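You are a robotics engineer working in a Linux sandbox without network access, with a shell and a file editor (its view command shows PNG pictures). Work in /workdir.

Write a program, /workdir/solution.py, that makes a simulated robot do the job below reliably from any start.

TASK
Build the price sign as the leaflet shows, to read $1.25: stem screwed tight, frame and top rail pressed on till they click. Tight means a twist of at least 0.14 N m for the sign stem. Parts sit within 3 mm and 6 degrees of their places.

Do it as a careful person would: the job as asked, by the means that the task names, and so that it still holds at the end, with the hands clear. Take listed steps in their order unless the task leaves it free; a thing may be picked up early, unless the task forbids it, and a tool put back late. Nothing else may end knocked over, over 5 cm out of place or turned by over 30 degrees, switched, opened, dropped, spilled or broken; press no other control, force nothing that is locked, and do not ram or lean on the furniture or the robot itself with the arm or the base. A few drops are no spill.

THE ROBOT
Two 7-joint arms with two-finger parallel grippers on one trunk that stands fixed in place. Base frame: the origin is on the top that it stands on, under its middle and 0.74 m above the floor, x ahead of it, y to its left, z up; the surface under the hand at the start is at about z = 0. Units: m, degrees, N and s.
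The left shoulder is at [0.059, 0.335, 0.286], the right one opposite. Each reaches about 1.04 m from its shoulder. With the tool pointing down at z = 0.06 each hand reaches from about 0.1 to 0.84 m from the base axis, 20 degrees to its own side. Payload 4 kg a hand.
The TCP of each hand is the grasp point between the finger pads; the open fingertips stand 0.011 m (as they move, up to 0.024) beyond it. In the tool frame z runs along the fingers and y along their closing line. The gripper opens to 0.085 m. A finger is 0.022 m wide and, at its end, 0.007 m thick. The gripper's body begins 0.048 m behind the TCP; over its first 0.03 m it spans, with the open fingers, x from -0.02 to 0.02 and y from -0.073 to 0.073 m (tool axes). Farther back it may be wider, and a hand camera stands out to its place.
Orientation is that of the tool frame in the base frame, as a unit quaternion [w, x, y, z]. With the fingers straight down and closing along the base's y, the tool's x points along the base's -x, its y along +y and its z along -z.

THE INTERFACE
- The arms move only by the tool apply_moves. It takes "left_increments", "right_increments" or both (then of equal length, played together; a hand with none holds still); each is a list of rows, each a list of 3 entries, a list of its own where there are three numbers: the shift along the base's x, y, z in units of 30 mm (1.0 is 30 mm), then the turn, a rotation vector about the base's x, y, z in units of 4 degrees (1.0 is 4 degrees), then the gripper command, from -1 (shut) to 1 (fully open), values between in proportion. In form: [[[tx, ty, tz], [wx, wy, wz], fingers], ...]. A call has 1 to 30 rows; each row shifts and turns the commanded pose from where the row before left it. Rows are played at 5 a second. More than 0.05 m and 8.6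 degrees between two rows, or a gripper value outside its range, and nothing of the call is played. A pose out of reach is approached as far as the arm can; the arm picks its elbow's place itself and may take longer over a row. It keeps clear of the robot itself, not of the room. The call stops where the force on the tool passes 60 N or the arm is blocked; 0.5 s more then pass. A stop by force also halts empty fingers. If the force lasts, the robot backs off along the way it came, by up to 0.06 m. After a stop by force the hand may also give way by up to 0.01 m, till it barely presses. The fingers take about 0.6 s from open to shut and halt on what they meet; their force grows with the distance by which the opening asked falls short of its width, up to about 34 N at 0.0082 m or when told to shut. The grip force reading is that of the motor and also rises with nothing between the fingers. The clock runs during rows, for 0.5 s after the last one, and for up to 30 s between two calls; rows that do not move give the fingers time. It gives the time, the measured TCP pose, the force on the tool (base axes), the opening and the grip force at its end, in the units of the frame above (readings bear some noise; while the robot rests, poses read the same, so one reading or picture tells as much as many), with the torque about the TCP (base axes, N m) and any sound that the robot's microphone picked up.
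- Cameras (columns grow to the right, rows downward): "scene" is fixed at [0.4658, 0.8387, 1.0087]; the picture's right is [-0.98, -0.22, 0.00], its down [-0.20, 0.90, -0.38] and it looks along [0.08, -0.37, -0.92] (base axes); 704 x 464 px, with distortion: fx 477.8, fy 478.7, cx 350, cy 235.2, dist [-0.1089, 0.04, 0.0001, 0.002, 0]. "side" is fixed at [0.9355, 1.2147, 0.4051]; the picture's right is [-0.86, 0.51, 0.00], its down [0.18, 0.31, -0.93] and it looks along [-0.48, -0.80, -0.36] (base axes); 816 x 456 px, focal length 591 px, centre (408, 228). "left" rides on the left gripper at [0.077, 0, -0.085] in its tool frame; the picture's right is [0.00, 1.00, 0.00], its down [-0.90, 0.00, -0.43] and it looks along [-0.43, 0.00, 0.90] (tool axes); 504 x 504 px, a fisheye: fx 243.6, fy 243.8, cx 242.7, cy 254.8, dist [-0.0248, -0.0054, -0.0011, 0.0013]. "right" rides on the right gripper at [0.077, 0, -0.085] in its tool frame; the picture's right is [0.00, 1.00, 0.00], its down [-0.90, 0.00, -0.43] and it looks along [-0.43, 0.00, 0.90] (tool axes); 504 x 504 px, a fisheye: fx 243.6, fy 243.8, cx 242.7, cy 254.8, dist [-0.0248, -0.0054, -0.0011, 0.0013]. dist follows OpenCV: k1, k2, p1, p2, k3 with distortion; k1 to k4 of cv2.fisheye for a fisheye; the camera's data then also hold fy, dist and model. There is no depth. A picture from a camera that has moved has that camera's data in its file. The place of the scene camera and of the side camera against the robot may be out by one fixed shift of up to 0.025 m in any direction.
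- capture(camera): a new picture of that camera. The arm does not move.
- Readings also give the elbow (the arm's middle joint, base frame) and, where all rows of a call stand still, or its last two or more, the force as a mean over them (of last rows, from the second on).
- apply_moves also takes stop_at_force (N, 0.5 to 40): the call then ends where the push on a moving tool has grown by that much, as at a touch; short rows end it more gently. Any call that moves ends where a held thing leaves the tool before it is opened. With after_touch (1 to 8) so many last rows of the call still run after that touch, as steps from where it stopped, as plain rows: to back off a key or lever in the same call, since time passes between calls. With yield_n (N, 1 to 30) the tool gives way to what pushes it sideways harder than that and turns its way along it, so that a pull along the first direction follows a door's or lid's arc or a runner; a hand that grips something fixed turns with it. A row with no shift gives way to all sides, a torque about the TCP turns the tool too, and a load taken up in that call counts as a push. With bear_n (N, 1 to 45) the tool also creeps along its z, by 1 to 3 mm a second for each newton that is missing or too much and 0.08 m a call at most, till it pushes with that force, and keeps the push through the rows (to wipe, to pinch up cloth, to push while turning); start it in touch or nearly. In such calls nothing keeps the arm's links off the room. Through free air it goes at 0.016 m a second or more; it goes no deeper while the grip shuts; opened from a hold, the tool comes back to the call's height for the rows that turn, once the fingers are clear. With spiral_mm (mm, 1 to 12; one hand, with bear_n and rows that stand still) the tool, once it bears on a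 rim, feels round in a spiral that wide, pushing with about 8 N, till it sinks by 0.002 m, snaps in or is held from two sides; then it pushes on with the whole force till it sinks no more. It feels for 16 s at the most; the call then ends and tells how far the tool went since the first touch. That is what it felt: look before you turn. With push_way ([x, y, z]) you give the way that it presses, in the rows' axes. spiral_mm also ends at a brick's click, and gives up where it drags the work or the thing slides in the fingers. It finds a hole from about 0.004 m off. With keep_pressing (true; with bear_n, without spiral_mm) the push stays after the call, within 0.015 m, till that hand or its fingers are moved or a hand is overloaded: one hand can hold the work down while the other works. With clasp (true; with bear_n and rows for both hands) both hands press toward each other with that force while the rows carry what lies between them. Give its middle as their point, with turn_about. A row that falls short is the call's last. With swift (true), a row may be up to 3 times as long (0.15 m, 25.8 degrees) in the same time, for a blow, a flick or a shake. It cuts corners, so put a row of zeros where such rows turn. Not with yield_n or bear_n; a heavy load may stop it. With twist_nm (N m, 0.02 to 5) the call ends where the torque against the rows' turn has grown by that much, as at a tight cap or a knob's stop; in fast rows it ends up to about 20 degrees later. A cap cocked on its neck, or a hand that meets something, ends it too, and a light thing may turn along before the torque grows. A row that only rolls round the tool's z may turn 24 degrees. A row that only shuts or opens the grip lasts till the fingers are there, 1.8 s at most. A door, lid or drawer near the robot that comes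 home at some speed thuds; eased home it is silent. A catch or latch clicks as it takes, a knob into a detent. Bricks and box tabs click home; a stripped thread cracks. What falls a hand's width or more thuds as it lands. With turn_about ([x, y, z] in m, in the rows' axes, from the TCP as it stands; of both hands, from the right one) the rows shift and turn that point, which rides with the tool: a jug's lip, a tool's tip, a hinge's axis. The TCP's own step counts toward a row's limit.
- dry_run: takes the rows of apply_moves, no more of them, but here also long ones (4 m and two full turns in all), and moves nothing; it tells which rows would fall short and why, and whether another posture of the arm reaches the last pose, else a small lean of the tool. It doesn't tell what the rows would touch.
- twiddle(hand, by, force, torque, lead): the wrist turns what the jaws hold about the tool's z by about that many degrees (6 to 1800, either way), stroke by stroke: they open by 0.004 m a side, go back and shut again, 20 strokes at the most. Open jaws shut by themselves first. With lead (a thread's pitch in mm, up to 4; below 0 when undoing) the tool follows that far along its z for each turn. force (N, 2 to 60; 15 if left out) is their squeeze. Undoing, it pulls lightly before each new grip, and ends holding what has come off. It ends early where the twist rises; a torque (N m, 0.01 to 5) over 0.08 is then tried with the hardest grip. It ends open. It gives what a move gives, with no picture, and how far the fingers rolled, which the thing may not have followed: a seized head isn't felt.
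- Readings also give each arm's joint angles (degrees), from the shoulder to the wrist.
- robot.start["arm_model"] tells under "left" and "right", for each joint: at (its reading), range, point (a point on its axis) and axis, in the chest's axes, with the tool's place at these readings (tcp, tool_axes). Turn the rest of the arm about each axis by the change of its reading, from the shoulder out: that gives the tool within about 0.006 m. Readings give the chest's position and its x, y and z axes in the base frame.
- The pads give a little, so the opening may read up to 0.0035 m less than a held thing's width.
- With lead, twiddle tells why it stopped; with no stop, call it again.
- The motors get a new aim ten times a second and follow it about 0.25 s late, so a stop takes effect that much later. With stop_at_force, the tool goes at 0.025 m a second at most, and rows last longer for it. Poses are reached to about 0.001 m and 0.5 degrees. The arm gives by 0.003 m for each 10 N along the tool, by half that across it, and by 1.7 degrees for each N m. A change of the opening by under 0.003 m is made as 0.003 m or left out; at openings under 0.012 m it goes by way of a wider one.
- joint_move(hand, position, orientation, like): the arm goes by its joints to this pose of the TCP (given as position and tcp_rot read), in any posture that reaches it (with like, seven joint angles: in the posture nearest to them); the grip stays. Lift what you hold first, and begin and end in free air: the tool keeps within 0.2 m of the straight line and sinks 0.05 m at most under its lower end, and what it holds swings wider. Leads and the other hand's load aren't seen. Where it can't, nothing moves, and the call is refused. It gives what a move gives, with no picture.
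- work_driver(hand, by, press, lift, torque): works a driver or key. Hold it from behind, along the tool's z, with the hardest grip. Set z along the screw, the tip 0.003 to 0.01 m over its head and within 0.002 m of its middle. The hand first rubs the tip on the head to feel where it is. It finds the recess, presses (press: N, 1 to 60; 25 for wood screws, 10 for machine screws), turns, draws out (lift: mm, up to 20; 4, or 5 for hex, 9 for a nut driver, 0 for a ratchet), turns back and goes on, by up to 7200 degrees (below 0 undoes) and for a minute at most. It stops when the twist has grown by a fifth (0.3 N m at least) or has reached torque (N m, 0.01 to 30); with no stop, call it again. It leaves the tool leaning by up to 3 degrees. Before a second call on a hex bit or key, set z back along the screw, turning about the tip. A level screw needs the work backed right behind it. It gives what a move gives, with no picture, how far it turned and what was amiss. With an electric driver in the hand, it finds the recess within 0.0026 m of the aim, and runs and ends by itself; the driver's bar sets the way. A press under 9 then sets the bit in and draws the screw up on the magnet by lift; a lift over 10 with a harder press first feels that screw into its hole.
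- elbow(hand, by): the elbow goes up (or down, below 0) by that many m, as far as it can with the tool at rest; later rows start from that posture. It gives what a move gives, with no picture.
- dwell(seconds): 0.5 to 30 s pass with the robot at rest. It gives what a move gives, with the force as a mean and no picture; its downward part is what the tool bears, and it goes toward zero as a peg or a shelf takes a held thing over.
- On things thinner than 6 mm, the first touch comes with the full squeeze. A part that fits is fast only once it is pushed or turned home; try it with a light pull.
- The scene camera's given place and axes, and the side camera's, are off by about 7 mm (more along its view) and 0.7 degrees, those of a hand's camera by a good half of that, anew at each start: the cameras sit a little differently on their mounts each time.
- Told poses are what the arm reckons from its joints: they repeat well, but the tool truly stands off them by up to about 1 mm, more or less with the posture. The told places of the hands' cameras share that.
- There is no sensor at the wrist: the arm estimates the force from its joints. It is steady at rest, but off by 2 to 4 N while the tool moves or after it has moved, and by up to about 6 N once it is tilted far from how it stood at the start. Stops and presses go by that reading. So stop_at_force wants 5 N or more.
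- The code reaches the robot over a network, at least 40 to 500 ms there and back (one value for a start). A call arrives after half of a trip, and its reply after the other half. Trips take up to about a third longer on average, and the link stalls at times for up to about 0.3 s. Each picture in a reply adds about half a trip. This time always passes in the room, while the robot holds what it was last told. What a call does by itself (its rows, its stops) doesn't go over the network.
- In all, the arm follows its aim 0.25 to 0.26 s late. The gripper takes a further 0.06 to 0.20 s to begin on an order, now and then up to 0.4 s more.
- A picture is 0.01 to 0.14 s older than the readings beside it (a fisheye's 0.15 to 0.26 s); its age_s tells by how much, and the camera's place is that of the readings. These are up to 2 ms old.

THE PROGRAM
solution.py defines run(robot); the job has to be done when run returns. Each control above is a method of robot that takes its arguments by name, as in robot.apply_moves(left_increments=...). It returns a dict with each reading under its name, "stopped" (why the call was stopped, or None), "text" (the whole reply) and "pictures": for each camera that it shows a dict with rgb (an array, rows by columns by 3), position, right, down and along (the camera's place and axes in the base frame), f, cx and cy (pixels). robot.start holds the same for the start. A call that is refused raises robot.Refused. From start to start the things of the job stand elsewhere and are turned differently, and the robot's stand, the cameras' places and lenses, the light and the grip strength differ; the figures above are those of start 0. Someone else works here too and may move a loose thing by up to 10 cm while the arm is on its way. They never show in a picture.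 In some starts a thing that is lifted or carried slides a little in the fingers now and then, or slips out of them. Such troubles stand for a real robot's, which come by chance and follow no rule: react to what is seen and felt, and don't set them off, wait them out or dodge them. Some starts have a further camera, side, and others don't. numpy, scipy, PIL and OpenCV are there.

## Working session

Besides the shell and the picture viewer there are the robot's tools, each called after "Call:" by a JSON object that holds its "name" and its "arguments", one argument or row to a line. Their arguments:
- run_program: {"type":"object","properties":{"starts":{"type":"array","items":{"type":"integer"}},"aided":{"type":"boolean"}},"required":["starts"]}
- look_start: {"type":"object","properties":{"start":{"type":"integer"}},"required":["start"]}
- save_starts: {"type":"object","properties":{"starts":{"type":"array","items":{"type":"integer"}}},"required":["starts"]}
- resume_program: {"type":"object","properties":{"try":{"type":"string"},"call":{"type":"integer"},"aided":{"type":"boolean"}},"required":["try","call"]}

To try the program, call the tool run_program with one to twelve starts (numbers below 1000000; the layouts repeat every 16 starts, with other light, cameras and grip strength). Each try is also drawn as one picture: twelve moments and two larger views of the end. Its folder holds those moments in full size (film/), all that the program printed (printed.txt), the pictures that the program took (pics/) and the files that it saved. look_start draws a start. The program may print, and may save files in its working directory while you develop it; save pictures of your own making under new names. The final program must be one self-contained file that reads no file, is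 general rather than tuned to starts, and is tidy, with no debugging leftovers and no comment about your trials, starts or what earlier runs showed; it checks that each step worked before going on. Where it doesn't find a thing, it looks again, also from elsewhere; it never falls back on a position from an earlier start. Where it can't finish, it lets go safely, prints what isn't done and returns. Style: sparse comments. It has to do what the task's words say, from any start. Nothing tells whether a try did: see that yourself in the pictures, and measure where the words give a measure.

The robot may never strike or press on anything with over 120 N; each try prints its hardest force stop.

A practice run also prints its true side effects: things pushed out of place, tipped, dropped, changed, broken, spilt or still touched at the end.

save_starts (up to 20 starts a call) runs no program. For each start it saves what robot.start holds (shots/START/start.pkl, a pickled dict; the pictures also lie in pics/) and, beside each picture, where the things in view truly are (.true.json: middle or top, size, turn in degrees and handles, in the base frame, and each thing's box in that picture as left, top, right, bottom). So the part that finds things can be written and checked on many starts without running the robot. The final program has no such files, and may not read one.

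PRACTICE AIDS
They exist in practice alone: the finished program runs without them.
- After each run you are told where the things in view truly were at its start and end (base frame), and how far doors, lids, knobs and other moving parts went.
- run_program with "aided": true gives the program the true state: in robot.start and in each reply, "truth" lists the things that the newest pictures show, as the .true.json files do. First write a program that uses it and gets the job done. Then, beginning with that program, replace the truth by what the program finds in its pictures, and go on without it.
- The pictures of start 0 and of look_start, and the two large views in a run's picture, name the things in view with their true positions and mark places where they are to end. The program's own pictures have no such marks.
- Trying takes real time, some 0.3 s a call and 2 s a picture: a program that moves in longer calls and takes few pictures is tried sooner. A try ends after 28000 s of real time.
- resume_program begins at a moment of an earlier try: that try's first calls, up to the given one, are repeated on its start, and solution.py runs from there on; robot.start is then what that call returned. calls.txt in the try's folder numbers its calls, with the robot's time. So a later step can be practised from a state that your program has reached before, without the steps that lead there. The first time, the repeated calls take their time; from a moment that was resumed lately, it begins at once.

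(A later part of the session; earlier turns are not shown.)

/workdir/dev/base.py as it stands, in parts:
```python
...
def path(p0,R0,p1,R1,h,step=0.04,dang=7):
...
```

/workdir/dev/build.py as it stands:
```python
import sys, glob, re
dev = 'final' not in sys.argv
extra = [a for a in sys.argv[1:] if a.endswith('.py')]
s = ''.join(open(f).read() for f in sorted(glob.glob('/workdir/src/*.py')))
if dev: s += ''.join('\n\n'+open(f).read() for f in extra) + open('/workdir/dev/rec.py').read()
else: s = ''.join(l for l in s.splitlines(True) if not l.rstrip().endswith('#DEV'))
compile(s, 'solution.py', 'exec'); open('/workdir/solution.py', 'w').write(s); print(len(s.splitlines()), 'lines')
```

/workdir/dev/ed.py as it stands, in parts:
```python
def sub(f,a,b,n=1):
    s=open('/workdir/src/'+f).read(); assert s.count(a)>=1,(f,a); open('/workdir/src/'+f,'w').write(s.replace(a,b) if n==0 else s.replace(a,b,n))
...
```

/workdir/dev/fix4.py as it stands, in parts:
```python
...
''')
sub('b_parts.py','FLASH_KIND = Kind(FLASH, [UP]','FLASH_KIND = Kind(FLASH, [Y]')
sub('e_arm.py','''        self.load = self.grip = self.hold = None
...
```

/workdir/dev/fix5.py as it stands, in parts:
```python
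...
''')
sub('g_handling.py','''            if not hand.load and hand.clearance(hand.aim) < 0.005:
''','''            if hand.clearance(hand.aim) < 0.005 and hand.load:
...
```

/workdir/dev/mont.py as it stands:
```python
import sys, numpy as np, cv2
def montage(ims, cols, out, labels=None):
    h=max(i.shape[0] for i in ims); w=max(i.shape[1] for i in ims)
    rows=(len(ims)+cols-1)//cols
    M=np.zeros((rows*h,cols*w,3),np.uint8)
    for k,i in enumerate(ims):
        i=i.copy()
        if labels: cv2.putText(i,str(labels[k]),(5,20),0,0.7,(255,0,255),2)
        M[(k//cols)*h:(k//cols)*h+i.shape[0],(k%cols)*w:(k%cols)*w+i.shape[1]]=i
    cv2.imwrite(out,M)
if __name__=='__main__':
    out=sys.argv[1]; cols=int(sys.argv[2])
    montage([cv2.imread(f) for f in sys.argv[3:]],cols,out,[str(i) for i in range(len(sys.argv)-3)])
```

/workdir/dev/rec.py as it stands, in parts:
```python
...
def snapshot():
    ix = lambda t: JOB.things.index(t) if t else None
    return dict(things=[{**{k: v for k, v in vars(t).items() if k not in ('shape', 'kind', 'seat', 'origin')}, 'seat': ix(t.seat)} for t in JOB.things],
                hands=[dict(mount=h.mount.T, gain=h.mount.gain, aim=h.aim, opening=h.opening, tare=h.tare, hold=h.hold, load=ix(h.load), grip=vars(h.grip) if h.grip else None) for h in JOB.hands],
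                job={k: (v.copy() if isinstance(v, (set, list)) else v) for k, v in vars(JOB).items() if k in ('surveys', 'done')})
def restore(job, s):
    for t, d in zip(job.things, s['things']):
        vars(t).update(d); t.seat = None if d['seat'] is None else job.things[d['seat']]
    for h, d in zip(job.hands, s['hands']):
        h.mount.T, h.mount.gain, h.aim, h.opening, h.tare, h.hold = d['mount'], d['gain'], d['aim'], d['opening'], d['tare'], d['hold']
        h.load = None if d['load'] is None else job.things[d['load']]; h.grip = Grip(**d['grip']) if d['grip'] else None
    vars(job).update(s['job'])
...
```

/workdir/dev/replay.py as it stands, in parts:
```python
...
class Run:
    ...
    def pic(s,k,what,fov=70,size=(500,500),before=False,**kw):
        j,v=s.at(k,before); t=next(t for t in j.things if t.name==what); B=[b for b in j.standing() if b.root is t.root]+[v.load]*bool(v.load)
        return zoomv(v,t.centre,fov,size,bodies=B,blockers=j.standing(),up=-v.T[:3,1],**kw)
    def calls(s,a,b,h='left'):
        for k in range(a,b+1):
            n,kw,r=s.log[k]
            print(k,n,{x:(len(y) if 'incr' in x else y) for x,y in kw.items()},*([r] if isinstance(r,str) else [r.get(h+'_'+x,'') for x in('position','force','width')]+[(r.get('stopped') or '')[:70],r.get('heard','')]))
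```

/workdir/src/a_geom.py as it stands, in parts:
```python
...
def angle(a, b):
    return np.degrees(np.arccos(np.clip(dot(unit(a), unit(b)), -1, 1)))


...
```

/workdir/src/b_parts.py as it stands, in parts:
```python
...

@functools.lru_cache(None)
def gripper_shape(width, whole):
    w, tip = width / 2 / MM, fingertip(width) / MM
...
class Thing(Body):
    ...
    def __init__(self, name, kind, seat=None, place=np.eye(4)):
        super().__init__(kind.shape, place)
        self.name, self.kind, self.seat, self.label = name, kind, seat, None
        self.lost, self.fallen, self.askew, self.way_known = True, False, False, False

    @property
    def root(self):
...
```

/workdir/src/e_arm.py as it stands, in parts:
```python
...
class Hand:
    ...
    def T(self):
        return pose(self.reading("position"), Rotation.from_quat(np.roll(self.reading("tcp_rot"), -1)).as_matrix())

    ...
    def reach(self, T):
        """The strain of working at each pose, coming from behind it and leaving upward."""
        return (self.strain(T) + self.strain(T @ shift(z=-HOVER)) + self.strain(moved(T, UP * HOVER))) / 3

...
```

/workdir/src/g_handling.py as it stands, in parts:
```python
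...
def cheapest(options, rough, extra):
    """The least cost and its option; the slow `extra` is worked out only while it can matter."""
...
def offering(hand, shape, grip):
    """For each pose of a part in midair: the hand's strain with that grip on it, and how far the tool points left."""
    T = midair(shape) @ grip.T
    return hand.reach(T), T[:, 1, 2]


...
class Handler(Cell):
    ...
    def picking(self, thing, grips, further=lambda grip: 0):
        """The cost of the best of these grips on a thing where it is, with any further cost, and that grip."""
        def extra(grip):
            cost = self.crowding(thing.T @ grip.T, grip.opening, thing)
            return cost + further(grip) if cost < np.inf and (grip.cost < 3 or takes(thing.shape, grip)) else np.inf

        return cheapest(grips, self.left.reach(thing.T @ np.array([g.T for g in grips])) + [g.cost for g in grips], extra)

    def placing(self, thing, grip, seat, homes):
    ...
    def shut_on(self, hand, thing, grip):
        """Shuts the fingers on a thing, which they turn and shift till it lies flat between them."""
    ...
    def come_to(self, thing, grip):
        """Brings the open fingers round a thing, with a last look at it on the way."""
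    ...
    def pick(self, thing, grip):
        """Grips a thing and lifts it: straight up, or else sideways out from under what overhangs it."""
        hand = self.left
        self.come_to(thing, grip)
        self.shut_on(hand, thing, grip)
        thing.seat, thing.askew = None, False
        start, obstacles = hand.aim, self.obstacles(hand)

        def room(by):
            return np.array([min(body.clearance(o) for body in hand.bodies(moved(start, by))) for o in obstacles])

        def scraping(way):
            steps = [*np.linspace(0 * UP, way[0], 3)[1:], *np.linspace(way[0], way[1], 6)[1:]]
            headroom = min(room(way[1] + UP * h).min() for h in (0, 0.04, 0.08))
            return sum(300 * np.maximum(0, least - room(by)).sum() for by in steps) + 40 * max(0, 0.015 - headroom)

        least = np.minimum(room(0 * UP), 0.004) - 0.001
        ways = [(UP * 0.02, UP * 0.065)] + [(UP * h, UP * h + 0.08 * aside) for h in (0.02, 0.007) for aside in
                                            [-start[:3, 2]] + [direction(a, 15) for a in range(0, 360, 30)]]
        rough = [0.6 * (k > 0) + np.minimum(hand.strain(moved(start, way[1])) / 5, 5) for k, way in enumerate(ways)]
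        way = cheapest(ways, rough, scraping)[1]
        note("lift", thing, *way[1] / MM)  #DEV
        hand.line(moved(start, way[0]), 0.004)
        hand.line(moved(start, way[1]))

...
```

```bash
cd /workdir/dev; cat ed.py; cat > /tmp/e.py <<'EOF'
import sys; sys.path.insert(0,'/workdir/dev')
from ed import *
sub('g_handling.py','''    return hand.reach(T), T[:, 1, 2]''','''    return hand.reach(T).astype(np.float32), T[:, 1, 2].astype(np.float32)''')
sub('g_handling.py','''@functools.lru_cache(None)
def offering''','''@functools.lru_cache(500)
def offering''')
sub('g_handling.py','''        return cheapest(grips, self.left.reach(thing.T @ np.array([g.T for g in grips])) + [g.cost for g in grips], extra)
''','''        costs = [g.cost + sum(g.width == m.width and angle(g.T[:3, 2], m.T[:3, 2]) < 35 for m in thing.missed) for g in grips]
        return cheapest(grips, self.left.reach(thing.T @ np.array([g.T for g in grips])) + costs, extra)
''')
sub('g_handling.py','''        self.come_to(thing, grip)
        self.shut_on(hand, thing, grip)
        thing.seat, thing.askew = None, False
''','''        thing.missed += [grip] * (not thing.seat)
        self.come_to(thing, grip)
        self.shut_on(hand, thing, grip)
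        thing.seat, thing.askew, thing.missed = None, False, []
''')
sub('b_parts.py','''        self.lost, self.fallen, self.askew, self.way_known = True, False, False, False
''','''        self.lost, self.fallen, self.askew, self.way_known = True, False, False, False
        self.missed = []  # grips that have failed on it where it lies
''')
EOF
python /tmp/e.py; sed -i "s/if k not in ('shape', 'kind', 'seat', 'origin')/if k not in ('shape', 'kind', 'seat', 'missed')/; s/tare=h.tare, hold/tare=h.tare, sure=h.sure, hold/; s/h.load = None if d\['load'\] is None/h.sure = d.get('sure', True); h.load = None if d['load'] is None/" rec.py; python build.py; export OMP_NUM_THREADS=1; (timeout 550 python mock.py 0 2 > /tmp/m0.txt 2>&1 &) ; timeout 550 python mock.py 5 1; cat /tmp/m0.txt
```

```text
def sub(f,a,b,n=1):
    s=open('/workdir/src/'+f).read(); assert s.count(a)>=1,(f,a); open('/workdir/src/'+f,'w').write(s.replace(a,b) if n==0 else s.replace(a,b,n))
def cut(f,a,b,new):
    s=open('/workdir/src/'+f).read(); i=s.index(a); k=s.index(b,i+1) if b else len(s); open('/workdir/src/'+f,'w').write(s[:i]+new+s[k:])
1919 lines
== 5
  MOCK BUMP left rail 223
The sign is built.
   OK [] calls 253 pics 60 sim 582 cpu 87
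== 1
  MOCK BUMP left rail 239
The sign is built.
   OK [] calls 269 pics 64 sim 613 cpu 99
== 0
  MOCK BUMP left rail 220
The sign is built.
   OK [] calls 250 pics 60 sim 566 cpu 86
== 2
  MOCK BUMP left rail 220
The sign is built.
   OK [] calls 250 pics 60 sim 555 cpu 93
```

Call:
{"name": "run_program", "arguments": {
  "starts": [0,1,2,5],
  "aided": true
}}

```text
start 0: the program ran to its end; ended at 699 s after 262 calls; force stops 0; side effects: none; picture: runs/019_start0/film.png
truly, at the start (base frame, m): sign foot middle [0.603, 0.432, 0.016], turned 150.0 degrees; sale flash middle [0.745, 0.639, 0.044], turned -129.0 degrees; dollar tile middle [0.444, 0.249, 0.038], turned -137.0 degrees; numeral one tile middle [0.544, 0.247, 0.038], turned -137.0 degrees; numeral two tile middle [0.492, 0.198, 0.038], turned -137.0 degrees; numeral five tile middle [0.449, 0.349, 0.038], turned -137.0 degrees; sign stem middle [0.471, 0.576, 0.012], turned 78.0 degrees; sign frame middle [0.778, 0.56, 0.059], turned -129.0 degrees; top rail middle [0.633, 0.716, 0.008], turned -96.0 degrees; numeral nine tile middle [0.396, 0.3, 0.038], turned -137.0 degrees; numeral block middle [0.47, 0.273, 0.01], turned -137.0 degrees; numeral seven tile middle [0.497, 0.298, 0.038], turned -137.0 degrees; orange t-shirt middle [0.089, 0.135, 0.035], its own corners (two of the hem, then the upper outer ends) [[0.007, 0.193, 0.002], [0.052, 0.114, 0.001], [0.088, 0.036, 0.001], [0.12, 0.222, 0.001]], the middle of its top edge [0.185, 0.094, 0.01], 22% lying open
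truly, at the end (base frame, m): sign foot middle [0.604, 0.432, 0.016], turned 149.0 degrees; sale flash middle [0.604, 0.433, 0.22], turned -135.0 degrees; dollar tile middle [0.652, 0.48, 0.136], turned -136.0 degrees; numeral one tile middle [0.619, 0.448, 0.136], turned -136.0 degrees; numeral two tile middle [0.587, 0.417, 0.136], turned -136.0 degrees; numeral five tile middle [0.555, 0.385, 0.136], turned -136.0 degrees; sign stem middle [0.604, 0.432, 0.056], turned 113.0 degrees; sign frame middle [0.604, 0.432, 0.129], turned -136.0 degrees; top rail middle [0.604, 0.432, 0.185], turned 44.0 degrees; orange t-shirt middle [0.089, 0.135, 0.035], its own corners (two of the hem, then the upper outer ends) [[0.007, 0.193, 0.002], [0.052, 0.114, 0.001], [0.088, 0.036, 0.001], [0.12, 0.222, 0.001]], the middle of its top edge [0.185, 0.094, 0.01], 22% lying open; numeral nine tile middle [0.396, 0.299, 0.038], turned -136.0 degrees; numeral seven tile middle [0.496, 0.298, 0.038], turned -136.0 degrees; numeral block middle [0.47, 0.274, 0.01], turned -136.0 degrees
The sign is built.
REAL 1025 s, CPU 50 s, SIM 699 s

start 1: the program ran to its end; ended at 658 s after 284 calls; force stops 0; side effects: none; picture: runs/019_start1/film.png
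truly, at the start (base frame, m): sign foot middle [0.619, 0.431, 0.016], turned -151.0 degrees; sale flash middle [0.791, 0.645, 0.044], turned -145.0 degrees; dollar tile middle [0.399, 0.307, 0.038], turned -143.0 degrees; numeral one tile middle [0.498, 0.294, 0.038], turned -143.0 degrees; numeral two tile middle [0.441, 0.251, 0.038], turned -143.0 degrees; numeral five tile middle [0.415, 0.406, 0.038], turned -143.0 degrees; sign stem middle [0.696, 0.687, 0.012], turned 74.0 degrees; sign frame middle [0.802, 0.561, 0.059], turned -145.0 degrees; top rail middle [0.586, 0.705, 0.008], turned 25.0 degrees; numeral nine tile middle [0.357, 0.363, 0.038], turned -143.0 degrees; numeral seven tile middle [0.456, 0.35, 0.038], turned -143.0 degrees; orange t-shirt middle [0.089, 0.135, 0.035], its own corners (two of the hem, then the upper outer ends) [[0.007, 0.193, 0.002], [0.052, 0.114, 0.001], [0.088, 0.036, 0.001], [0.12, 0.222, 0.001]], the middle of its top edge [0.185, 0.094, 0.01], 22% lying open; numeral block middle [0.428, 0.328, 0.01], turned -143.0 degrees
truly, at the end (base frame, m): sign foot middle [0.618, 0.43, 0.016], turned -151.0 degrees; sale flash middle [0.621, 0.425, 0.22], turned -138.0 degrees; dollar tile middle [0.665, 0.478, 0.136], turned -134.0 degrees; numeral one tile middle [0.634, 0.445, 0.136], turned -135.0 degrees; numeral two tile middle [0.602, 0.414, 0.136], turned -134.0 degrees; numeral five tile middle [0.571, 0.382, 0.136], turned -134.0 degrees; sign stem middle [0.618, 0.43, 0.056], turned 134.0 degrees; sign frame middle [0.618, 0.43, 0.129], turned -134.0 degrees; top rail middle [0.621, 0.425, 0.184], turned 42.0 degrees; numeral nine tile middle [0.356, 0.364, 0.038], turned -143.0 degrees; numeral seven tile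 middle [0.456, 0.351, 0.038], turned -143.0 degrees; orange t-shirt middle [0.089, 0.135, 0.035], its own corners (two of the hem, then the upper outer ends) [[0.007, 0.193, 0.002], [0.052, 0.114, 0.001], [0.088, 0.036, 0.001], [0.12, 0.222, 0.001]], the middle of its top edge [0.185, 0.094, 0.01], 22% lying open; numeral block middle [0.427, 0.329, 0.01], turned -143.0 degrees
The sign is built.
REAL 1039 s, CPU 53 s, SIM 658 s

start 2: the program ran to its end; ended at 1330 s after 585 calls; force stops 0; side effects: none; picture: runs/019_start2/film.png
truly, at the start (base frame, m): sign foot middle [0.449, 0.556, 0.016], turned 43.0 degrees; sale flash middle [0.754, 0.598, 0.044], turned -131.0 degrees; dollar tile middle [0.399, 0.304, 0.038], turned -137.0 degrees; numeral one tile middle [0.5, 0.303, 0.038], turned -137.0 degrees; numeral two tile middle [0.447, 0.254, 0.038], turned -137.0 degrees; numeral five tile middle [0.404, 0.405, 0.038], turned -137.0 degrees; sign stem middle [0.592, 0.644, 0.012], turned -117.0 degrees; sign frame middle [0.784, 0.518, 0.059], turned -131.0 degrees; top rail middle [0.58, 0.401, 0.008], turned -3.0 degrees; numeral seven tile middle [0.452, 0.354, 0.038], turned -137.0 degrees; numeral nine tile middle [0.351, 0.355, 0.038], turned -137.0 degrees; orange t-shirt middle [0.089, 0.135, 0.035], its own corners (two of the hem, then the upper outer ends) [[0.007, 0.193, 0.002], [0.052, 0.114, 0.001], [0.088, 0.036, 0.001], [0.12, 0.222, 0.001]], the middle of its top edge [0.185, 0.094, 0.01], 22% lying open; numeral block middle [0.426, 0.329, 0.01], turned -137.0 degrees; fitting block middle [0.754, 0.545, 0.01], turned -131.0 degrees
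truly, at the end (base frame, m): sign foot middle [0.445, 0.555, 0.016], turned 46.0 degrees; sale flash middle [0.519, 0.478, 0.002], turned 153.0 degrees; dollar tile middle [0.49, 0.605, 0.136], turned -132.0 degrees; numeral one tile middle [0.461, 0.572, 0.136], turned -132.0 degrees; numeral two tile middle [0.43, 0.538, 0.136], turned -132.0 degrees; numeral five tile middle [0.4, 0.505, 0.136], turned -132.0 degrees; sign stem middle [0.445, 0.555, 0.056], turned 159.0 degrees; sign frame middle [0.445, 0.555, 0.129], turned -132.0 degrees; top rail middle [0.445, 0.555, 0.185], turned 48.0 degrees; numeral nine tile middle [0.351, 0.355, 0.038], turned -137.0 degrees; numeral seven tile middle [0.452, 0.354, 0.038], turned -137.0 degrees; orange t-shirt middle [0.089, 0.135, 0.035], its own corners (two of the hem, then the upper outer ends) [[0.007, 0.193, 0.002], [0.052, 0.114, 0.001], [0.088, 0.036, 0.001], [0.12, 0.222, 0.001]], the middle of its top edge [0.185, 0.094, 0.01], 22% lying open; numeral block middle [0.426, 0.329, 0.01], turned -137.0 degrees
Trouble: the foot is not where it was seen
Trouble: the tile 1. slipped out of the fingers
Trouble: the fingers missed the rail
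Trouble: the rail is not where it was seen
Trouble: the flash does not go in
Trouble: the flash does not go in
Trouble: the left arm did not reach its aim
Trouble: the left arm did not reach its aim
Trouble: the flash does not go in
Trouble: the flash does not go in
Trouble: the left arm did not reach its aim
Trouble: the left arm did not reach its aim
Not done: put the flash in
REAL 2359 s, CPU 97 s, SIM 1330 s

start 5: the program ran to its end; ended at 616 s after 255 calls; force stops 0; side effects: none; picture: runs/019_start5/film.png
truly, at the start (base frame, m): sign foot middle [0.59, 0.445, 0.016], turned -64.0 degrees; sale flash middle [0.78, 0.645, 0.044], turned -159.0 degrees; dollar tile middle [0.364, 0.362, 0.038], turned -150.0 degrees; numeral one tile middle [0.461, 0.337, 0.038], turned -150.0 degrees; numeral two tile middle [0.398, 0.301, 0.038], turned -150.0 degrees; numeral five tile middle [0.391, 0.459, 0.038], turned -150.0 degrees; sign stem middle [0.505, 0.266, 0.012], turned -112.0 degrees; sign frame middle [0.769, 0.561, 0.059], turned -159.0 degrees; top rail middle [0.567, 0.65, 0.008], turned -107.0 degrees; numeral seven tile middle [0.426, 0.398, 0.038], turned -150.0 degrees; numeral nine tile middle [0.329, 0.423, 0.038], turned -150.0 degrees; numeral block middle [0.395, 0.38, 0.01], turned -150.0 degrees; orange t-shirt middle [0.089, 0.135, 0.035], its own corners (two of the hem, then the upper outer ends) [[0.007, 0.193, 0.002], [0.052, 0.114, 0.001], [0.088, 0.036, 0.001], [0.12, 0.222, 0.001]], the middle of its top edge [0.185, 0.094, 0.01], 22% lying open; fitting block middle [0.755, 0.598, 0.01], turned -159.0 degrees
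truly, at the end (base frame, m): sign foot middle [0.59, 0.445, 0.016], turned -66.0 degrees; sale flash middle [0.59, 0.444, 0.22], turned -135.0 degrees; dollar tile middle [0.638, 0.492, 0.136], turned -135.0 degrees; numeral one tile middle [0.605, 0.461, 0.136], turned -135.0 degrees; numeral two tile middle [0.574, 0.43, 0.136], turned -135.0 degrees; numeral five tile middle [0.541, 0.397, 0.136], turned -136.0 degrees; sign stem middle [0.59, 0.445, 0.056], turned 120.0 degrees; sign frame middle [0.59, 0.445, 0.129], turned -135.0 degrees; top rail middle [0.59, 0.445, 0.185], turned 45.0 degrees; numeral nine tile middle [0.329, 0.423, 0.038], turned -150.0 degrees; numeral seven tile middle [0.426, 0.398, 0.038], turned -150.0 degrees; numeral block middle [0.395, 0.38, 0.01], turned -150.0 degrees; orange t-shirt middle [0.089, 0.135, 0.035], its own corners (two of the hem, then the upper outer ends) [[0.007, 0.193, 0.002], [0.052, 0.114, 0.001], [0.088, 0.036, 0.001], [0.12, 0.222, 0.001]], the middle of its top edge [0.185, 0.094, 0.01], 22% lying open
The sign is built.
REAL 955 s, CPU 51 s, SIM 616 s
```

```bash
cd /workdir/runs; grep -n "rail\|flash\|TROUBLE\|press" 019_start1/notes.txt | grep -v "candidate\|located" | tail -42 | cut -c1-170; echo; tail -8 019_start1/printed.txt | cut -c1-300; ls 019_start1 019_start1/pics | tail -30
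```

```text
84:#111 press frame: snap 138.20
151:#219 attitude rail: 0.97 0.97 0.44 ERR -1.5 -1.1 3.0 y-0.5
152:#219 follow rail: 1.00 0.09 0.00 -0.01 0.00 -0.03 -0.00 ERR -0.4 -0.8 0.0 y-0.6
153:#219 read rail: rail 0.83 0.81 0.07 ERR -0.4 -0.8 0.0 y-0.6
154:#222 follow rail: 1.00 -0.29 0.00 -0.74 0.00 0.03 0.00 ERR -1.0 -0.3 0.0 y-0.5
155:#225 grip rail: 22.00 -0.16 0.05 1.33 -0.02 0.11 -0.13
156:#225 lift rail: 0.00 0.00 65.00 ERR -1.0 -0.3 0.0 y-0.5
157:#229 hold rail: 0.89 0.47 -0.09 2.25 -0.00 -0.84 0.11 ERR -2.7 0.7 0.8 y0.7
159:#232 hold rail: 0.88 0.63 -0.05 2.25 0.01 -1.09 0.10 ERR -2.4 1.3 1.3 y0.6
161:#234 aim rail: -0.21 0.01 -0.39 -0.01 0.18 0.02
162:#235 felt rail: 0.07 -0.08 8.95 -0.11 -0.04 0.09
163:#236 spiralled rail: -0.14 -0.23 1.88 -1.50 2.10 -2.53
166:#242 adjust rail: 0.58 0.40 -0.00 0.31 -0.00 -1.50 0.00 ERR -3.2 1.9 2.1 y3.3
167:#242 read rail: rail 0.76 0.06 ERR -3.3 1.9 1.8 y3.3
169:#248 touch rail: -0.63 0.03 1.90 -0.15 0.02 -0.08
170:#250 press frame: None 220.50
171:#252 press frame: None 220.40
172:#254 press frame: None 220.40
174:#258 adjust rail: 0.65 0.81 0.00 1.61 0.00 -1.49 0.00 ERR -3.6 2.4 1.9 y3.3
175:#258 read rail: rail 0.72 0.05 ERR -3.9 2.0 0.3 y3.3
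177:#260 adjust flash: 0.89 -0.02 -0.02 0.00 0.07 0.00 0.04 ERR -0.7 -0.7 -0.5 y0.2
179:#266 grip flash: 2.80 -0.11 -0.41 0.64 -0.06 0.17 -0.09
180:#266 lift flash: 0.00 0.00 65.00 ERR -0.9 -0.5 -0.5 y0.2
181:#270 hold flash: 0.89 -0.27 0.21 0.01 -0.43 -0.29 -0.46 ERR -0.5 0.3 6.1 y0.4
183:#273 hold flash: 0.96 -0.37 0.19 -0.20 -0.31 -0.46 -0.36 ERR -0.5 0.0 5.9 y0.2
185:#275 aim flash: -0.13 -0.52 0.08 -0.19 -0.11 -0.09
186:#276 felt flash: -0.79 -0.32 6.35 -0.03 0.31 -0.13
189:#282 adjust flash: 0.52 -0.42 -0.00 1.86 0.00 1.30 -0.00 ERR -3.2 2.5 1.7 y3.3

The sign is built.
REAL 1039 s, CPU 53 s, SIM 658 s
248_left.json
248_left.png
250_left.json
250_left.png
253_left.json
253_left.png
261_left.json
261_left.png
264_left.json
264_left.png
270_left.json
270_left.png
275_left.json
275_left.png
278_left.json
278_left.png
292_left.json
292_left.png
294_left.json
294_left.png
297_left.json
297_left.png
304_left.json
304_left.png
307_left.json
307_left.png
311_left.json
311_left.png
317_left.json
317_left.png
```

```bash
cd /workdir/runs; grep -v "candidate" 019_start2/notes.txt | awk -F'[# ]' '$2>=225' | head -120 | cut -c1-150
```

```text
#226 hold tile 5: 0.91 -0.39 0.05 -0.21 0.10 -0.77 -0.01 ERR -0.2 -0.2 -0.3 y-0.3
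#226 follow foot: 0.93 -1.01 0.91 0.00 0.00 0.00 0.16 ERR -0.2 -0.3 0.0 y-14.0
#229 hold tile 5: 0.91 0.04 0.04 0.04 -0.01 0.01 -0.01 ERR -0.2 0.1 0.3 y-0.3
#229 follow foot: 0.93 0.08 0.08 0.00 0.00 0.00 -0.04 ERR -0.2 -0.2 0.0 y-14.0
#231 aim tile 5: 0.47 -0.19 -0.13 -0.16 0.30 0.00
#232 felt tile 5: 0.25 0.30 -0.21 0.24 0.03 -0.09
#233 follow foot: 0.95 0.01 -0.09 0.00 0.00 0.00 0.04 ERR -0.1 -0.3 0.0 y-14.0
#238 follow foot: 0.81 0.38 -0.57 0.00 0.00 0.00 -0.00 ERR 0.5 -0.6 0.0 y-14.0
#238 adjust tile 5: 0.83 0.37 0.00 1.61 -0.00 0.50 -0.00 ERR 0.5 -1.1 1.9 y-0.3
#238 read tile 5: 5 0.95 0.03 0.00 ERR 0.9 -0.6 0.3 y-0.3
#242 attitude rail: 0.94 0.94 0.45 ERR -1.4 -0.1 3.0 y-0.4
#242 follow rail: 0.97 0.27 0.00 0.07 0.00 0.03 0.00 ERR 0.9 -0.5 0.0 y-0.4
#242 read rail: rail 0.78 0.74 0.19 ERR 0.9 -0.5 0.0 y-0.4
#245 follow rail: 1.00 -0.51 0.00 -0.38 0.00 0.02 0.00 ERR 0.4 -0.1 0.0 y-0.4
#248 grip rail: 0.00 -0.60 0.58 0.93 -0.12 -0.11 -0.07
#250 TROUBLE foot: the fingers missed the rail ERR 0.5 -0.6 0.0 y-14.0
#254 attitude rail: 0.00 0.00 0.00 ERR 58.4 -60.1 3.0 y1.6
#254 follow rail: 0.03 0.00 0.00 0.00 0.00 -0.00 -0.00 ERR 58.4 -60.1 0.0 y1.6
#254 TROUBLE foot: the rail is not where it was seen ERR 0.5 -0.6 0.0 y-14.0
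#264 located rail: 1.46 ERR -0.1 3.3 3.0 y-0.0
#268 attitude rail: 0.91 0.91 0.41 ERR -1.6 0.6 3.0 y0.1
#268 follow rail: 0.89 0.92 0.00 0.02 0.00 0.02 0.00 ERR 0.7 0.1 0.0 y0.1
#268 read rail: rail 0.78 0.76 0.27 ERR 0.7 0.1 0.0 y0.1
#271 follow rail: 1.00 0.73 0.00 -0.24 -0.00 0.02 -0.00 ERR -0.0 0.4 0.0 y0.0
#274 grip rail: 21.90 0.14 0.20 0.43 0.11 -0.12 0.20
#274 lift rail: 0.00 0.00 65.00 ERR -0.0 0.4 0.0 y0.0
#279 hold rail: 0.95 0.18 -0.07 -0.14 0.02 -0.32 0.00 ERR 0.9 -1.3 1.3 y-0.2
#279 follow foot: 0.89 -0.21 -2.43 0.00 0.00 0.00 0.09 ERR 1.1 -1.8 0.0 y-13.9
#282 hold rail: 0.93 0.02 -0.04 -0.47 0.01 -0.10 0.05 ERR 1.0 -1.1 1.0 y-0.2
#282 follow foot: 0.85 -0.04 -0.14 0.00 0.00 0.00 0.04 ERR 1.2 -1.9 0.0 y-13.9
#284 aim rail: -0.52 -0.35 0.58 -0.27 -0.24 0.35
#285 felt rail: -0.09 -1.09 1.16 -0.09 0.21 -0.01
#286 follow foot: 0.89 0.10 0.55 0.00 0.00 0.00 -0.10 ERR 1.0 -1.4 0.0 y-14.0
#291 follow foot: 0.88 0.74 0.51 -0.00 0.00 0.00 -0.19 ERR 1.4 -0.6 0.0 y-14.2
#291 adjust rail: 0.65 0.37 -0.00 -0.11 0.00 0.64 -0.00 ERR 1.0 -1.0 -0.3 y-0.4
#291 read rail: rail 0.71 0.10 ERR 1.4 -0.6 -0.2 y-0.4
#294 follow foot: 1.00 -0.65 1.15 0.00 0.00 0.00 0.22 ERR 0.3 0.1 0.0 y-13.9
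#296 touch rail: 0.01 0.59 -0.57 -0.17 -0.19 0.11
#298 press frame: None 221.20
#300 press frame: snap 220.10
#303 follow foot: 0.92 0.31 -1.19 0.00 0.00 0.00 -0.20 ERR 1.1 -0.8 0.0 y-14.1
#303 adjust rail: 0.83 0.09 0.00 0.44 -0.00 0.21 -0.00 ERR 1.0 -0.9 -0.3 y-0.4
#303 read rail: rail 0.71 0.10 ERR 1.1 -0.8 -0.7 y-0.4
#305 follow fitting block: 0.97 0.09 0.94 0.00 0.00 0.00 -0.14 ERR 1.3 -1.1 -0.5 y-0.0
#305 adjust flash: 0.88 0.07 0.02 0.00 0.04 -0.00 -0.07 ERR 1.1 -1.0 -0.5 y-0.1
#308 follow fitting block: 0.97 -0.19 -1.32 0.00 0.00 0.00 0.06 ERR 0.4 -0.0 -0.5 y0.0
#311 grip flash: 2.70 -0.25 -0.24 -0.30 0.15 0.12 -0.29
#311 lift flash: 0.00 0.00 65.00 ERR 0.1 0.1 -0.5 y-0.0
#315 hold flash: 0.87 -0.67 0.63 -0.35 0.32 -0.52 0.36 ERR 0.6 1.5 19.6 y0.6
#315 follow foot: 1.00 -0.30 1.56 0.00 0.00 0.00 0.19 ERR 0.1 0.4 0.0 y-14.0
#318 hold flash: 0.87 -0.82 0.54 -0.59 0.32 -0.50 0.39 ERR 0.7 0.8 19.9 y-0.3
#318 follow foot: 0.99 -0.03 -0.07 0.00 0.00 0.00 -0.17 ERR 0.1 0.4 0.0 y-14.1
#322 aim flash: -1.06 0.79 3.95 -0.15 0.26 -0.20
#323 felt flash: -0.28 0.27 20.12 -0.34 0.10 -0.16
#325 spiralled flash: 0.56 0.36 19.65 0.12 0.27 -0.15
#328 hold flash: 0.88 -1.15 0.75 -0.75 0.32 -1.01 0.14 ERR 0.7 0.9 19.8 y0.6
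#328 follow foot: 0.97 0.00 0.26 0.00 0.00 0.00 -0.03 ERR -0.0 0.6 0.0 y-14.2
#331 hold flash: 0.86 -1.16 0.50 -0.85 0.26 -0.88 0.46 ERR 1.0 1.4 20.1 y0.6
#331 follow foot: 0.98 -0.04 -0.42 0.00 0.00 0.00 -0.02 ERR 0.2 0.2 0.0 y-14.2
#335 aim flash: -1.00 2.53 3.38 0.03 0.43 -0.19
#336 felt flash: -1.05 1.66 19.55 -0.24 0.30 -0.02
#338 spiralled flash: 0.19 2.55 19.07 -0.06 0.88 0.25
#340 TROUBLE foot: the flash does not go in ERR 0.2 0.2 0.0 y-14.2
#344 meet flash: 0.82 -0.10 0.12 0.23 -0.20 -0.19 -0.04 ERR 2.9 18.1 5.4 y-8.1
#347 grip flash: 2.70 -0.12 0.46 -0.11 0.15 -0.12 0.18
#354 meet flash: 0.88 -0.25 0.23 1.15 -0.10 -0.30 0.46 ERR -5.1 13.1 13.0 y-2.3
#357 grip flash: 2.70 -0.61 -0.42 0.11 0.08 -0.30 0.13
#362 hold flash: 0.84 -0.33 0.69 -0.13 0.91 0.60 -0.21 ERR -1.3 0.1 18.9 y-0.6
#362 follow foot: 1.00 -0.58 -0.39 -0.00 0.00 0.00 0.16 ERR -0.2 -0.4 0.0 y-14.0
#367 hold flash: 0.86 3.41 0.42 2.96 -0.21 -0.93 0.45 ERR -0.9 -0.1 19.3 y-0.1
#367 follow foot: 1.00 0.01 0.13 0.00 0.00 0.00 -0.01 ERR -0.2 -0.3 0.0 y-14.0
#370 hold flash: 0.90 0.53 0.50 0.06 0.13 0.04 0.31 ERR 0.6 1.8 16.6 y-0.1
#370 follow foot: 1.00 0.23 -0.06 0.00 0.00 0.00 -0.06 ERR 0.0 -0.2 0.0 y-14.1
#373 aim flash: 0.54 1.63 1.81 -0.23 -0.29 -0.13
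#374 felt flash: 0.36 1.57 17.82 0.28 -0.25 -0.09
#376 spiralled flash: -0.30 -0.18 17.33 0.70 1.06 0.17
#378 TROUBLE foot: the flash does not go in ERR 0.0 -0.2 0.0 y-14.1
#392 meet flash: 0.79 0.32 0.10 -0.73 -0.22 -0.09 -0.06 ERR 4.3 13.8 8.3 y-1.1
#395 grip flash: 2.70 -0.06 -0.20 -0.16 -0.10 -0.13 -0.05
#402 meet flash: 0.91 0.27 -0.03 -1.71 0.10 -1.18 0.43 ERR 3.7 12.7 10.0 y-1.4
#405 grip flash: 2.70 0.02 -0.26 0.61 -0.10 -0.08 -0.06
#410 hold flash: 0.92 2.10 0.52 1.44 0.59 0.18 0.14 ERR 0.3 1.0 16.8 y-0.2
#410 follow foot: 1.00 -0.48 -0.29 0.00 0.00 0.00 -0.05 ERR 0.2 0.0 0.0 y-14.1
#413 hold flash: 0.92 2.09 0.65 1.34 0.53 0.55 -0.08 ERR 1.0 1.0 17.1 y-0.2
#413 follow foot: 1.00 0.02 -0.08 -0.00 0.00 0.00 0.03 ERR 0.3 -0.0 0.0 y-14.1
#417 aim flash: -0.01 0.20 1.75 0.11 0.03 0.04
#418 felt flash: -2.12 0.66 16.95 0.15 0.14 0.04
#420 spiralled flash: -3.07 2.28 16.16 -0.44 0.51 -0.11
#423 hold flash: 0.91 1.59 0.41 1.36 0.74 0.49 0.07 ERR 2.9 2.3 15.9 y-0.4
#423 follow foot: 1.00 0.28 0.30 0.00 0.00 0.00 -0.13 ERR 0.4 0.4 0.0 y-14.2
#426 hold flash: 0.91 1.63 0.49 1.28 0.67 0.36 0.09 ERR 2.3 2.6 16.1 y-0.4
#426 follow foot: 1.00 -0.19 0.01 0.00 0.00 0.00 0.05 ERR 0.2 0.3 0.0 y-14.2
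#429 TROUBLE foot: the left arm did not reach its aim ERR 0.2 0.3 0.0 y-14.2
#433 hold flash: 0.93 1.19 0.70 0.94 0.80 1.14 -0.17 ERR 4.1 4.5 14.3 y-0.3
#433 follow foot: 1.00 -0.15 -0.29 0.00 0.00 0.00 -0.03 ERR 0.2 -0.0 0.0 y-14.2
#436 hold flash: 0.92 1.19 0.65 0.92 0.61 1.30 -0.03 ERR 4.0 4.5 15.3 y-0.3
#436 follow foot: 0.99 0.28 0.18 0.00 0.00 0.00 0.06 ERR 0.4 0.2 0.0 y-14.1
#439 TROUBLE foot: the left arm did not reach its aim ERR 0.4 0.2 0.0 y-14.1
#449 UNWIND foot: -120.00 30.00 -67.20 96.30 -13.50 66.80 4.80 ERR 3.4 0.2 0.0 y-17.1
#455 hold flash: 0.93 1.17 0.56 1.05 0.57 1.01 0.19 ERR 4.1 4.4 15.1 y0.4
#455 follow foot: 1.00 -0.81 -0.27 -0.00 0.00 0.00 0.07 ERR 0.0 0.2 0.0 y-14.3
#458 hold flash: 0.94 1.03 0.70 0.78 0.67 1.47 -0.11 ERR 3.6 4.6 14.8 y0.4
#458 follow foot: 0.99 0.41 -0.24 0.00 0.00 0.00 -0.04 ERR 0.5 0.2 0.0 y-14.3
#464 aim flash: 0.13 0.16 -0.35 0.16 -0.12 0.02
#465 felt flash: -6.42 -0.41 16.96 0.16 1.01 0.17
#467 spiralled flash: -11.02 0.47 13.27 0.30 1.32 1.81
#470 hold flash: 0.89 -1.32 0.40 -1.29 0.65 0.92 0.12 ERR 8.9 9.1 3.1 y-0.1
#470 follow foot: 1.00 -1.08 -0.18 0.00 0.00 0.00 0.21 ERR -0.3 0.5 0.0 y-14.1
#473 hold flash: 0.91 -2.14 0.35 -1.68 0.36 0.19 0.31 ERR 8.0 9.4 4.9 y0.5
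#473 follow foot: 1.00 0.05 0.09 0.00 0.00 0.00 0.07 ERR -0.3 0.6 0.0 y-14.1
#477 aim flash: -0.17 1.59 2.15 -0.01 0.33 -0.37
#478 felt flash: 0.14 1.37 18.25 0.05 0.18 -0.47
#480 spiralled flash: -0.08 2.32 17.76 -0.60 -0.16 0.15
#482 TROUBLE foot: the flash does not go in ERR -0.3 0.6 0.0 y-14.1
#486 meet flash: 0.95 0.14 0.25 -0.54 -0.03 -0.29 -0.04 ERR 5.3 9.8 -5.6 y17.2
#489 grip flash: 2.70 -0.40 -0.04 0.12 -0.10 -0.32 0.02
#496 meet flash: 0.97 -0.01 -0.23 -4.28 -0.38 -0.19 0.10 ERR 3.7 8.9 -1.6 y16.4
#499 grip flash: 2.70 -0.95 0.44 0.43 -0.03 -0.04 0.03
#504 hold flash: 0.97 0.35 0.51 0.02 0.52 2.09 0.19 ERR 5.9 6.6 8.0 y-0.2
#504 follow foot: 1.00 -0.05 -0.24 0.00 0.00 0.00 0.03 ERR -0.3 0.4 0.0 y-14.0
```

```bash
cd /workdir/dev; cat replay.py; cat t26.py; cat t7.py | head -60
```

```text
from t7 import *
import lib
exec(open('/workdir/dev/rec.py').read().split('def snapshot')[1].split('def run(robot)')[0].join(['def snapshot','']))
class Run:
    def __init__(s,run):
        s.log=loadlog(run); s.states=pickle.load(open(glob.glob(f'/workdir/runs/{run}')[0]+'/states.pkl','rb'))
    def at(s,k,before=False):
        """job as it stood after it had digested call k (or before the call), and that call's view"""
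        j=Assembly(FakeRobot(s.log[0][2])); restore(j,s.states[k-before])
        for n,kw,r in s.log[:k+1]:
            if isinstance(r,dict): j.reply.update(r)
        r=s.log[k][2]; v=None
        for h in j.hands:
            if isinstance(r,dict) and h.name in r['pictures']:
                v=View(r['pictures'][h.name],h.width,h.mount); v.truth={t['name']:t for t in r.get('truth',[])}
                if h.load: v.load=Body(h.load.shape,v.tool@h.hold)
        return j,v
    def pic(s,k,what,fov=70,size=(500,500),before=False,**kw):
        j,v=s.at(k,before); t=next(t for t in j.things if t.name==what); B=[b for b in j.standing() if b.root is t.root]+[v.load]*bool(v.load)
        return zoomv(v,t.centre,fov,size,bodies=B,blockers=j.standing(),up=-v.T[:3,1],**kw)
    def calls(s,a,b,h='left'):
        for k in range(a,b+1):
            n,kw,r=s.log[k]
            print(k,n,{x:(len(y) if 'incr' in x else y) for x,y in kw.items()},*([r] if isinstance(r,str) else [r.get(h+'_'+x,'') for x in('position','force','width')]+[(r.get('stopped') or '')[:70],r.get('heard','')]))
from replay import *
exec(open('rec.py').read().split('LOG,')[0])
for s in sys.argv[1:]:
    r=Run(s); last=None; print(s)
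    for k,(n,kw,x) in enumerate(r.log):
        st=r.states.get(k-1)
        if not st: continue
        h=st['hands'][0]
        if h['load'] is None: last=None; continue
        if last is None: last=h['hold']; cnt=0
        if n=='capture' and kw['camera']=='left' and cnt<2:
            cnt+=1; j,v=r.at(k,True); t=j.left.load; T0=v.tool@last; v.load.T=T0; tr=v.truth.get(NAMES.get(t.name))
            if not tr: continue
            e0=(v.load.centre-tr['centre'])*1000
            f=Free([v.load],(2,.8,3,.6,3,.4),v.tool@shift(z=.012)); m=share(fit([v.load],[v],[f],j.standing(),(12,8,5,3,2))[v.load])
            e1=(v.load.centre-tr['centre'])*1000; R=T0[:3,:3]
            print('%4d %-8s %.2f'%(k,t.name,m),'slide',difference(T0,v.load.T)[[0,1,2,4]].round(1),'doubt',f.doubt.round(1),'err0',(e0@R).round(1),'err1',(e1@R).round(1))
from lib import *
RUNS={int(d.split('start')[-1]):os.path.basename(d) for d in glob.glob('/workdir/runs/01[34]_start*')}
class FakeRobot:
    def __init__(s,start): s.start=start
NAMES={'foot':'sign foot','frame':'sign frame','flash':'sale flash','rail':'top rail','stem':'sign stem'}
def err(t,TT):
    n=NAMES.get(t.name,t.name)
    if t.shape is TILE: n=min((k for k in TT if 'tile' in k),key=lambda k:np.linalg.norm(t.centre-TT[k]['centre']))
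    if n not in TT: return '?'
    d=(t.centre-TT[n]['centre'])*1000
    return '%s(%.1f %.1f %.0f y%.1f)'%('LOST' if t.lost else '',*d,wrap(heading(t.T[:3,2 if t.shape is STEM else 0])-TT[n]['yaw']))
def loadcell(s):
    log=loadlog(RUNS[s]); c=Cell(FakeRobot(log[0][2])); V=logviews(log,mount=c.left.mount)
    Ts,c.left.mount.T=pickle.load(open(f'/workdir/dev/st{s}.pkl','rb'))
    for t,T in zip(c.things,Ts): t.T=T; t.lost=False
    TT=truth_of(s)
    for v in V: TT={**v.truth,**TT}
    return c,V,TT
def truerail(TT):
    t=TT['top rail']; return pose(t['centre'],rot([0,0,t['yaw']])@rot([t['tilt'],0,0]))@shift(z=-.011)
```

```bash
cd /workdir/dev; cat > /tmp/v.py <<'EOF'
import sys; sys.path.insert(0,'/workdir/dev')
from replay import *
r=Run('019_start2')
r.calls(309,326)
ims=[r.pic(k,'flash',60,(480,480)) for k in (315,344,354)]
r2=Run('019_start0'); 
ks=[k for k,(n,kw,x) in enumerate(r2.log) if n=='capture' and r2.states[k-1]['hands'][0]['load']==4]
ims.append(r2.pic(ks[0],'flash',60,(480,480)))
im=np.vstack([np.hstack(ims[:2]),np.hstack(ims[2:])])
cv2.imwrite('/tmp/a.png',im[...,::-1].astype(np.uint8))
for k in (308,315,318):
    print([ (t['centre'],t.get('tilt'),t.get('yaw')) for t in r.log[k][2]['truth'] if 'flash' in t['name']])
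EOF
OMP_NUM_THREADS=1 python /tmp/v.py; grep -n "def zoomv" -A22 lib.py
```

```text
309 apply_moves {'left_increments': 2} [0.7318, 0.5723, 0.1332] [-1.6, 0.7, 1.2] 0.0201  
310 apply_moves {'left_increments': 15, 'stop_at_force': 10} [0.7471, 0.5907, 0.0787] [-1.6, -0.3, 2.1] 0.0201  
311 apply_moves {'left_increments': 1} [0.7472, 0.5905, 0.0789] [-2.1, -0.5, 2.7] 0.0027  
312 apply_moves {'left_increments': 7} [0.7467, 0.5908, 0.0993] [-3.0, -0.6, 0.8] 0.0027  
313 apply_moves {'left_increments': 5} [0.7475, 0.5902, 0.1434] [-1.1, 0.5, 0.3] 0.0027  
314 apply_moves {'left_increments': 19} [0.4431, 0.5483, 0.292] [-1.7, 0.7, 1.9] 0.0027  
315 capture {'camera': 'left'}     
316 apply_moves {'left_increments': 2} [0.4421, 0.5493, 0.293] [-1.7, 0.8, 1.2] 0.0027  
317 apply_moves {'left_increments': 5, 'stop_at_force': 8} [0.4419, 0.5493, 0.2824] [-1.7, 2.9, 1.7] 0.0027  
318 capture {'camera': 'left'}     
319 apply_moves {'left_increments': 2} [0.4421, 0.5495, 0.2761] [-2.1, 1.6, 2.7] 0.0027  
320 apply_moves {'left_increments': 2} [0.4426, 0.5493, 0.2752] [-2.2, 1.3, 10.1] 0.0027  
321 apply_moves {'left_increments': 2} [0.4424, 0.5495, 0.2751] [-2.1, 0.4, 16.7] 0.0027  
322 apply_moves {'left_increments': 2} [0.443, 0.549, 0.2751] [-2.4, 0.6, 20.9] 0.0027  
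323 apply_moves {'left_increments': 13, 'stop_at_force': 6} [0.4424, 0.5488, 0.2753] [-1.4, 1.3, 3.6] 0.0027 stopped in row 4 (left hand): the force on the tool changed by as much 
324 apply_moves {'left_increments': 6, 'bear_n': 8, 'push_way': [0, 0, -1], 'spiral_mm': 3} [0.4412, 0.5481, 0.2749] [1.6, 4.2, 8.5] 0.0027  
325 apply_moves {'left_increments': 2} [0.4413, 0.5484, 0.2748] [-0.9, 2.6, 18.8] 0.0027  
326 apply_moves {'left_increments': 4} [0.4396, 0.5481, 0.2814] [0.7, 4.0, -3.3] 0.0027  
[([0.754, 0.598, 0.044], 0, -131.0)]
[([0.45, 0.554, 0.237], 1, -136.0)]
[([0.449, 0.556, 0.227], 0, -135.0)]
8:def zoomv(view,target,fov,size=(700,500),g=0.7,bodies=(),blockers=(),wire=False,up=None,img=None):
9-    eye=view.T[:3,3]; a=unit(np.array(target)-eye)
10-    up=view.T[:3,1] if up is None and abs(a[2])>0.97 else (UP if up is None else up)
11-    r=unit(np.cross(a,up)); d=np.cross(a,r)
12-    f=size[0]/2/np.tan(np.radians(fov/2)); u,v=np.meshgrid(np.arange(size[0])-size[0]/2,np.arange(size[1])-size[1]/2)
13-    m=view.project(eye+a+u[...,None]/f*r+v[...,None]/f*d).astype(np.float32)
14-    im=gam(cv2.remap(view.rgb if img is None else img,m[...,0],m[...,1],cv2.INTER_CUBIC),g)[...,::-1].copy()
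15-    def px(P): q=P-eye; return np.c_[q@r,q@d]/(q@a)[:,None]*f+np.array(size)/2
16-    for b in bodies:
17-        if wire:
18-            s=b.shape; P=apply(b.T,s.points); far=np.linalg.norm(P-eye,axis=1)
19-            k=((s.side_a*s.side_b).sum(1)<0.85)&(b.entry(eye,unit(P-eye),-0.15*MM)>far-1.2*MM)
20-            for p in px(P[k]): cv2.circle(im,(int(p[0]*16),int(p[1]*16)),8,(255,255,0),-1,cv2.LINE_AA,4)
21-        pts,col,uv,n=outline(b,view,[*bodies,*blockers])
22-        if len(pts)==0: continue
23-        off,cl=find_edges(view,col,uv,n,2)
24-        for p,o,c in zip(px(apply(b.T,pts)),off,cl):
25-            cv2.circle(im,(int(p[0]*16),int(p[1]*16)),10,(0,255,0) if abs(o)<0.6 and c>.25 else ((255,0,255) if c<=.25 else (0,0,255)),-1,cv2.LINE_AA,4)
26-    return im
27-def orthov(view,T,xr,yr,s=5,g=0.6,grid=10):
28-    xs=np.arange(xr[0],xr[1],1/s); ys=np.arange(yr[1],yr[0],-1/s); u,v=np.meshgrid(xs,ys)
29-    m=view.project(apply(T,np.stack([u,v,0*u],-1)*MM)).astype(np.float32)
30-    im=gam(cv2.remap(view.rgb,m[...,0],m[...,1],cv2.INTER_CUBIC),g)[...,::-1].copy()
```

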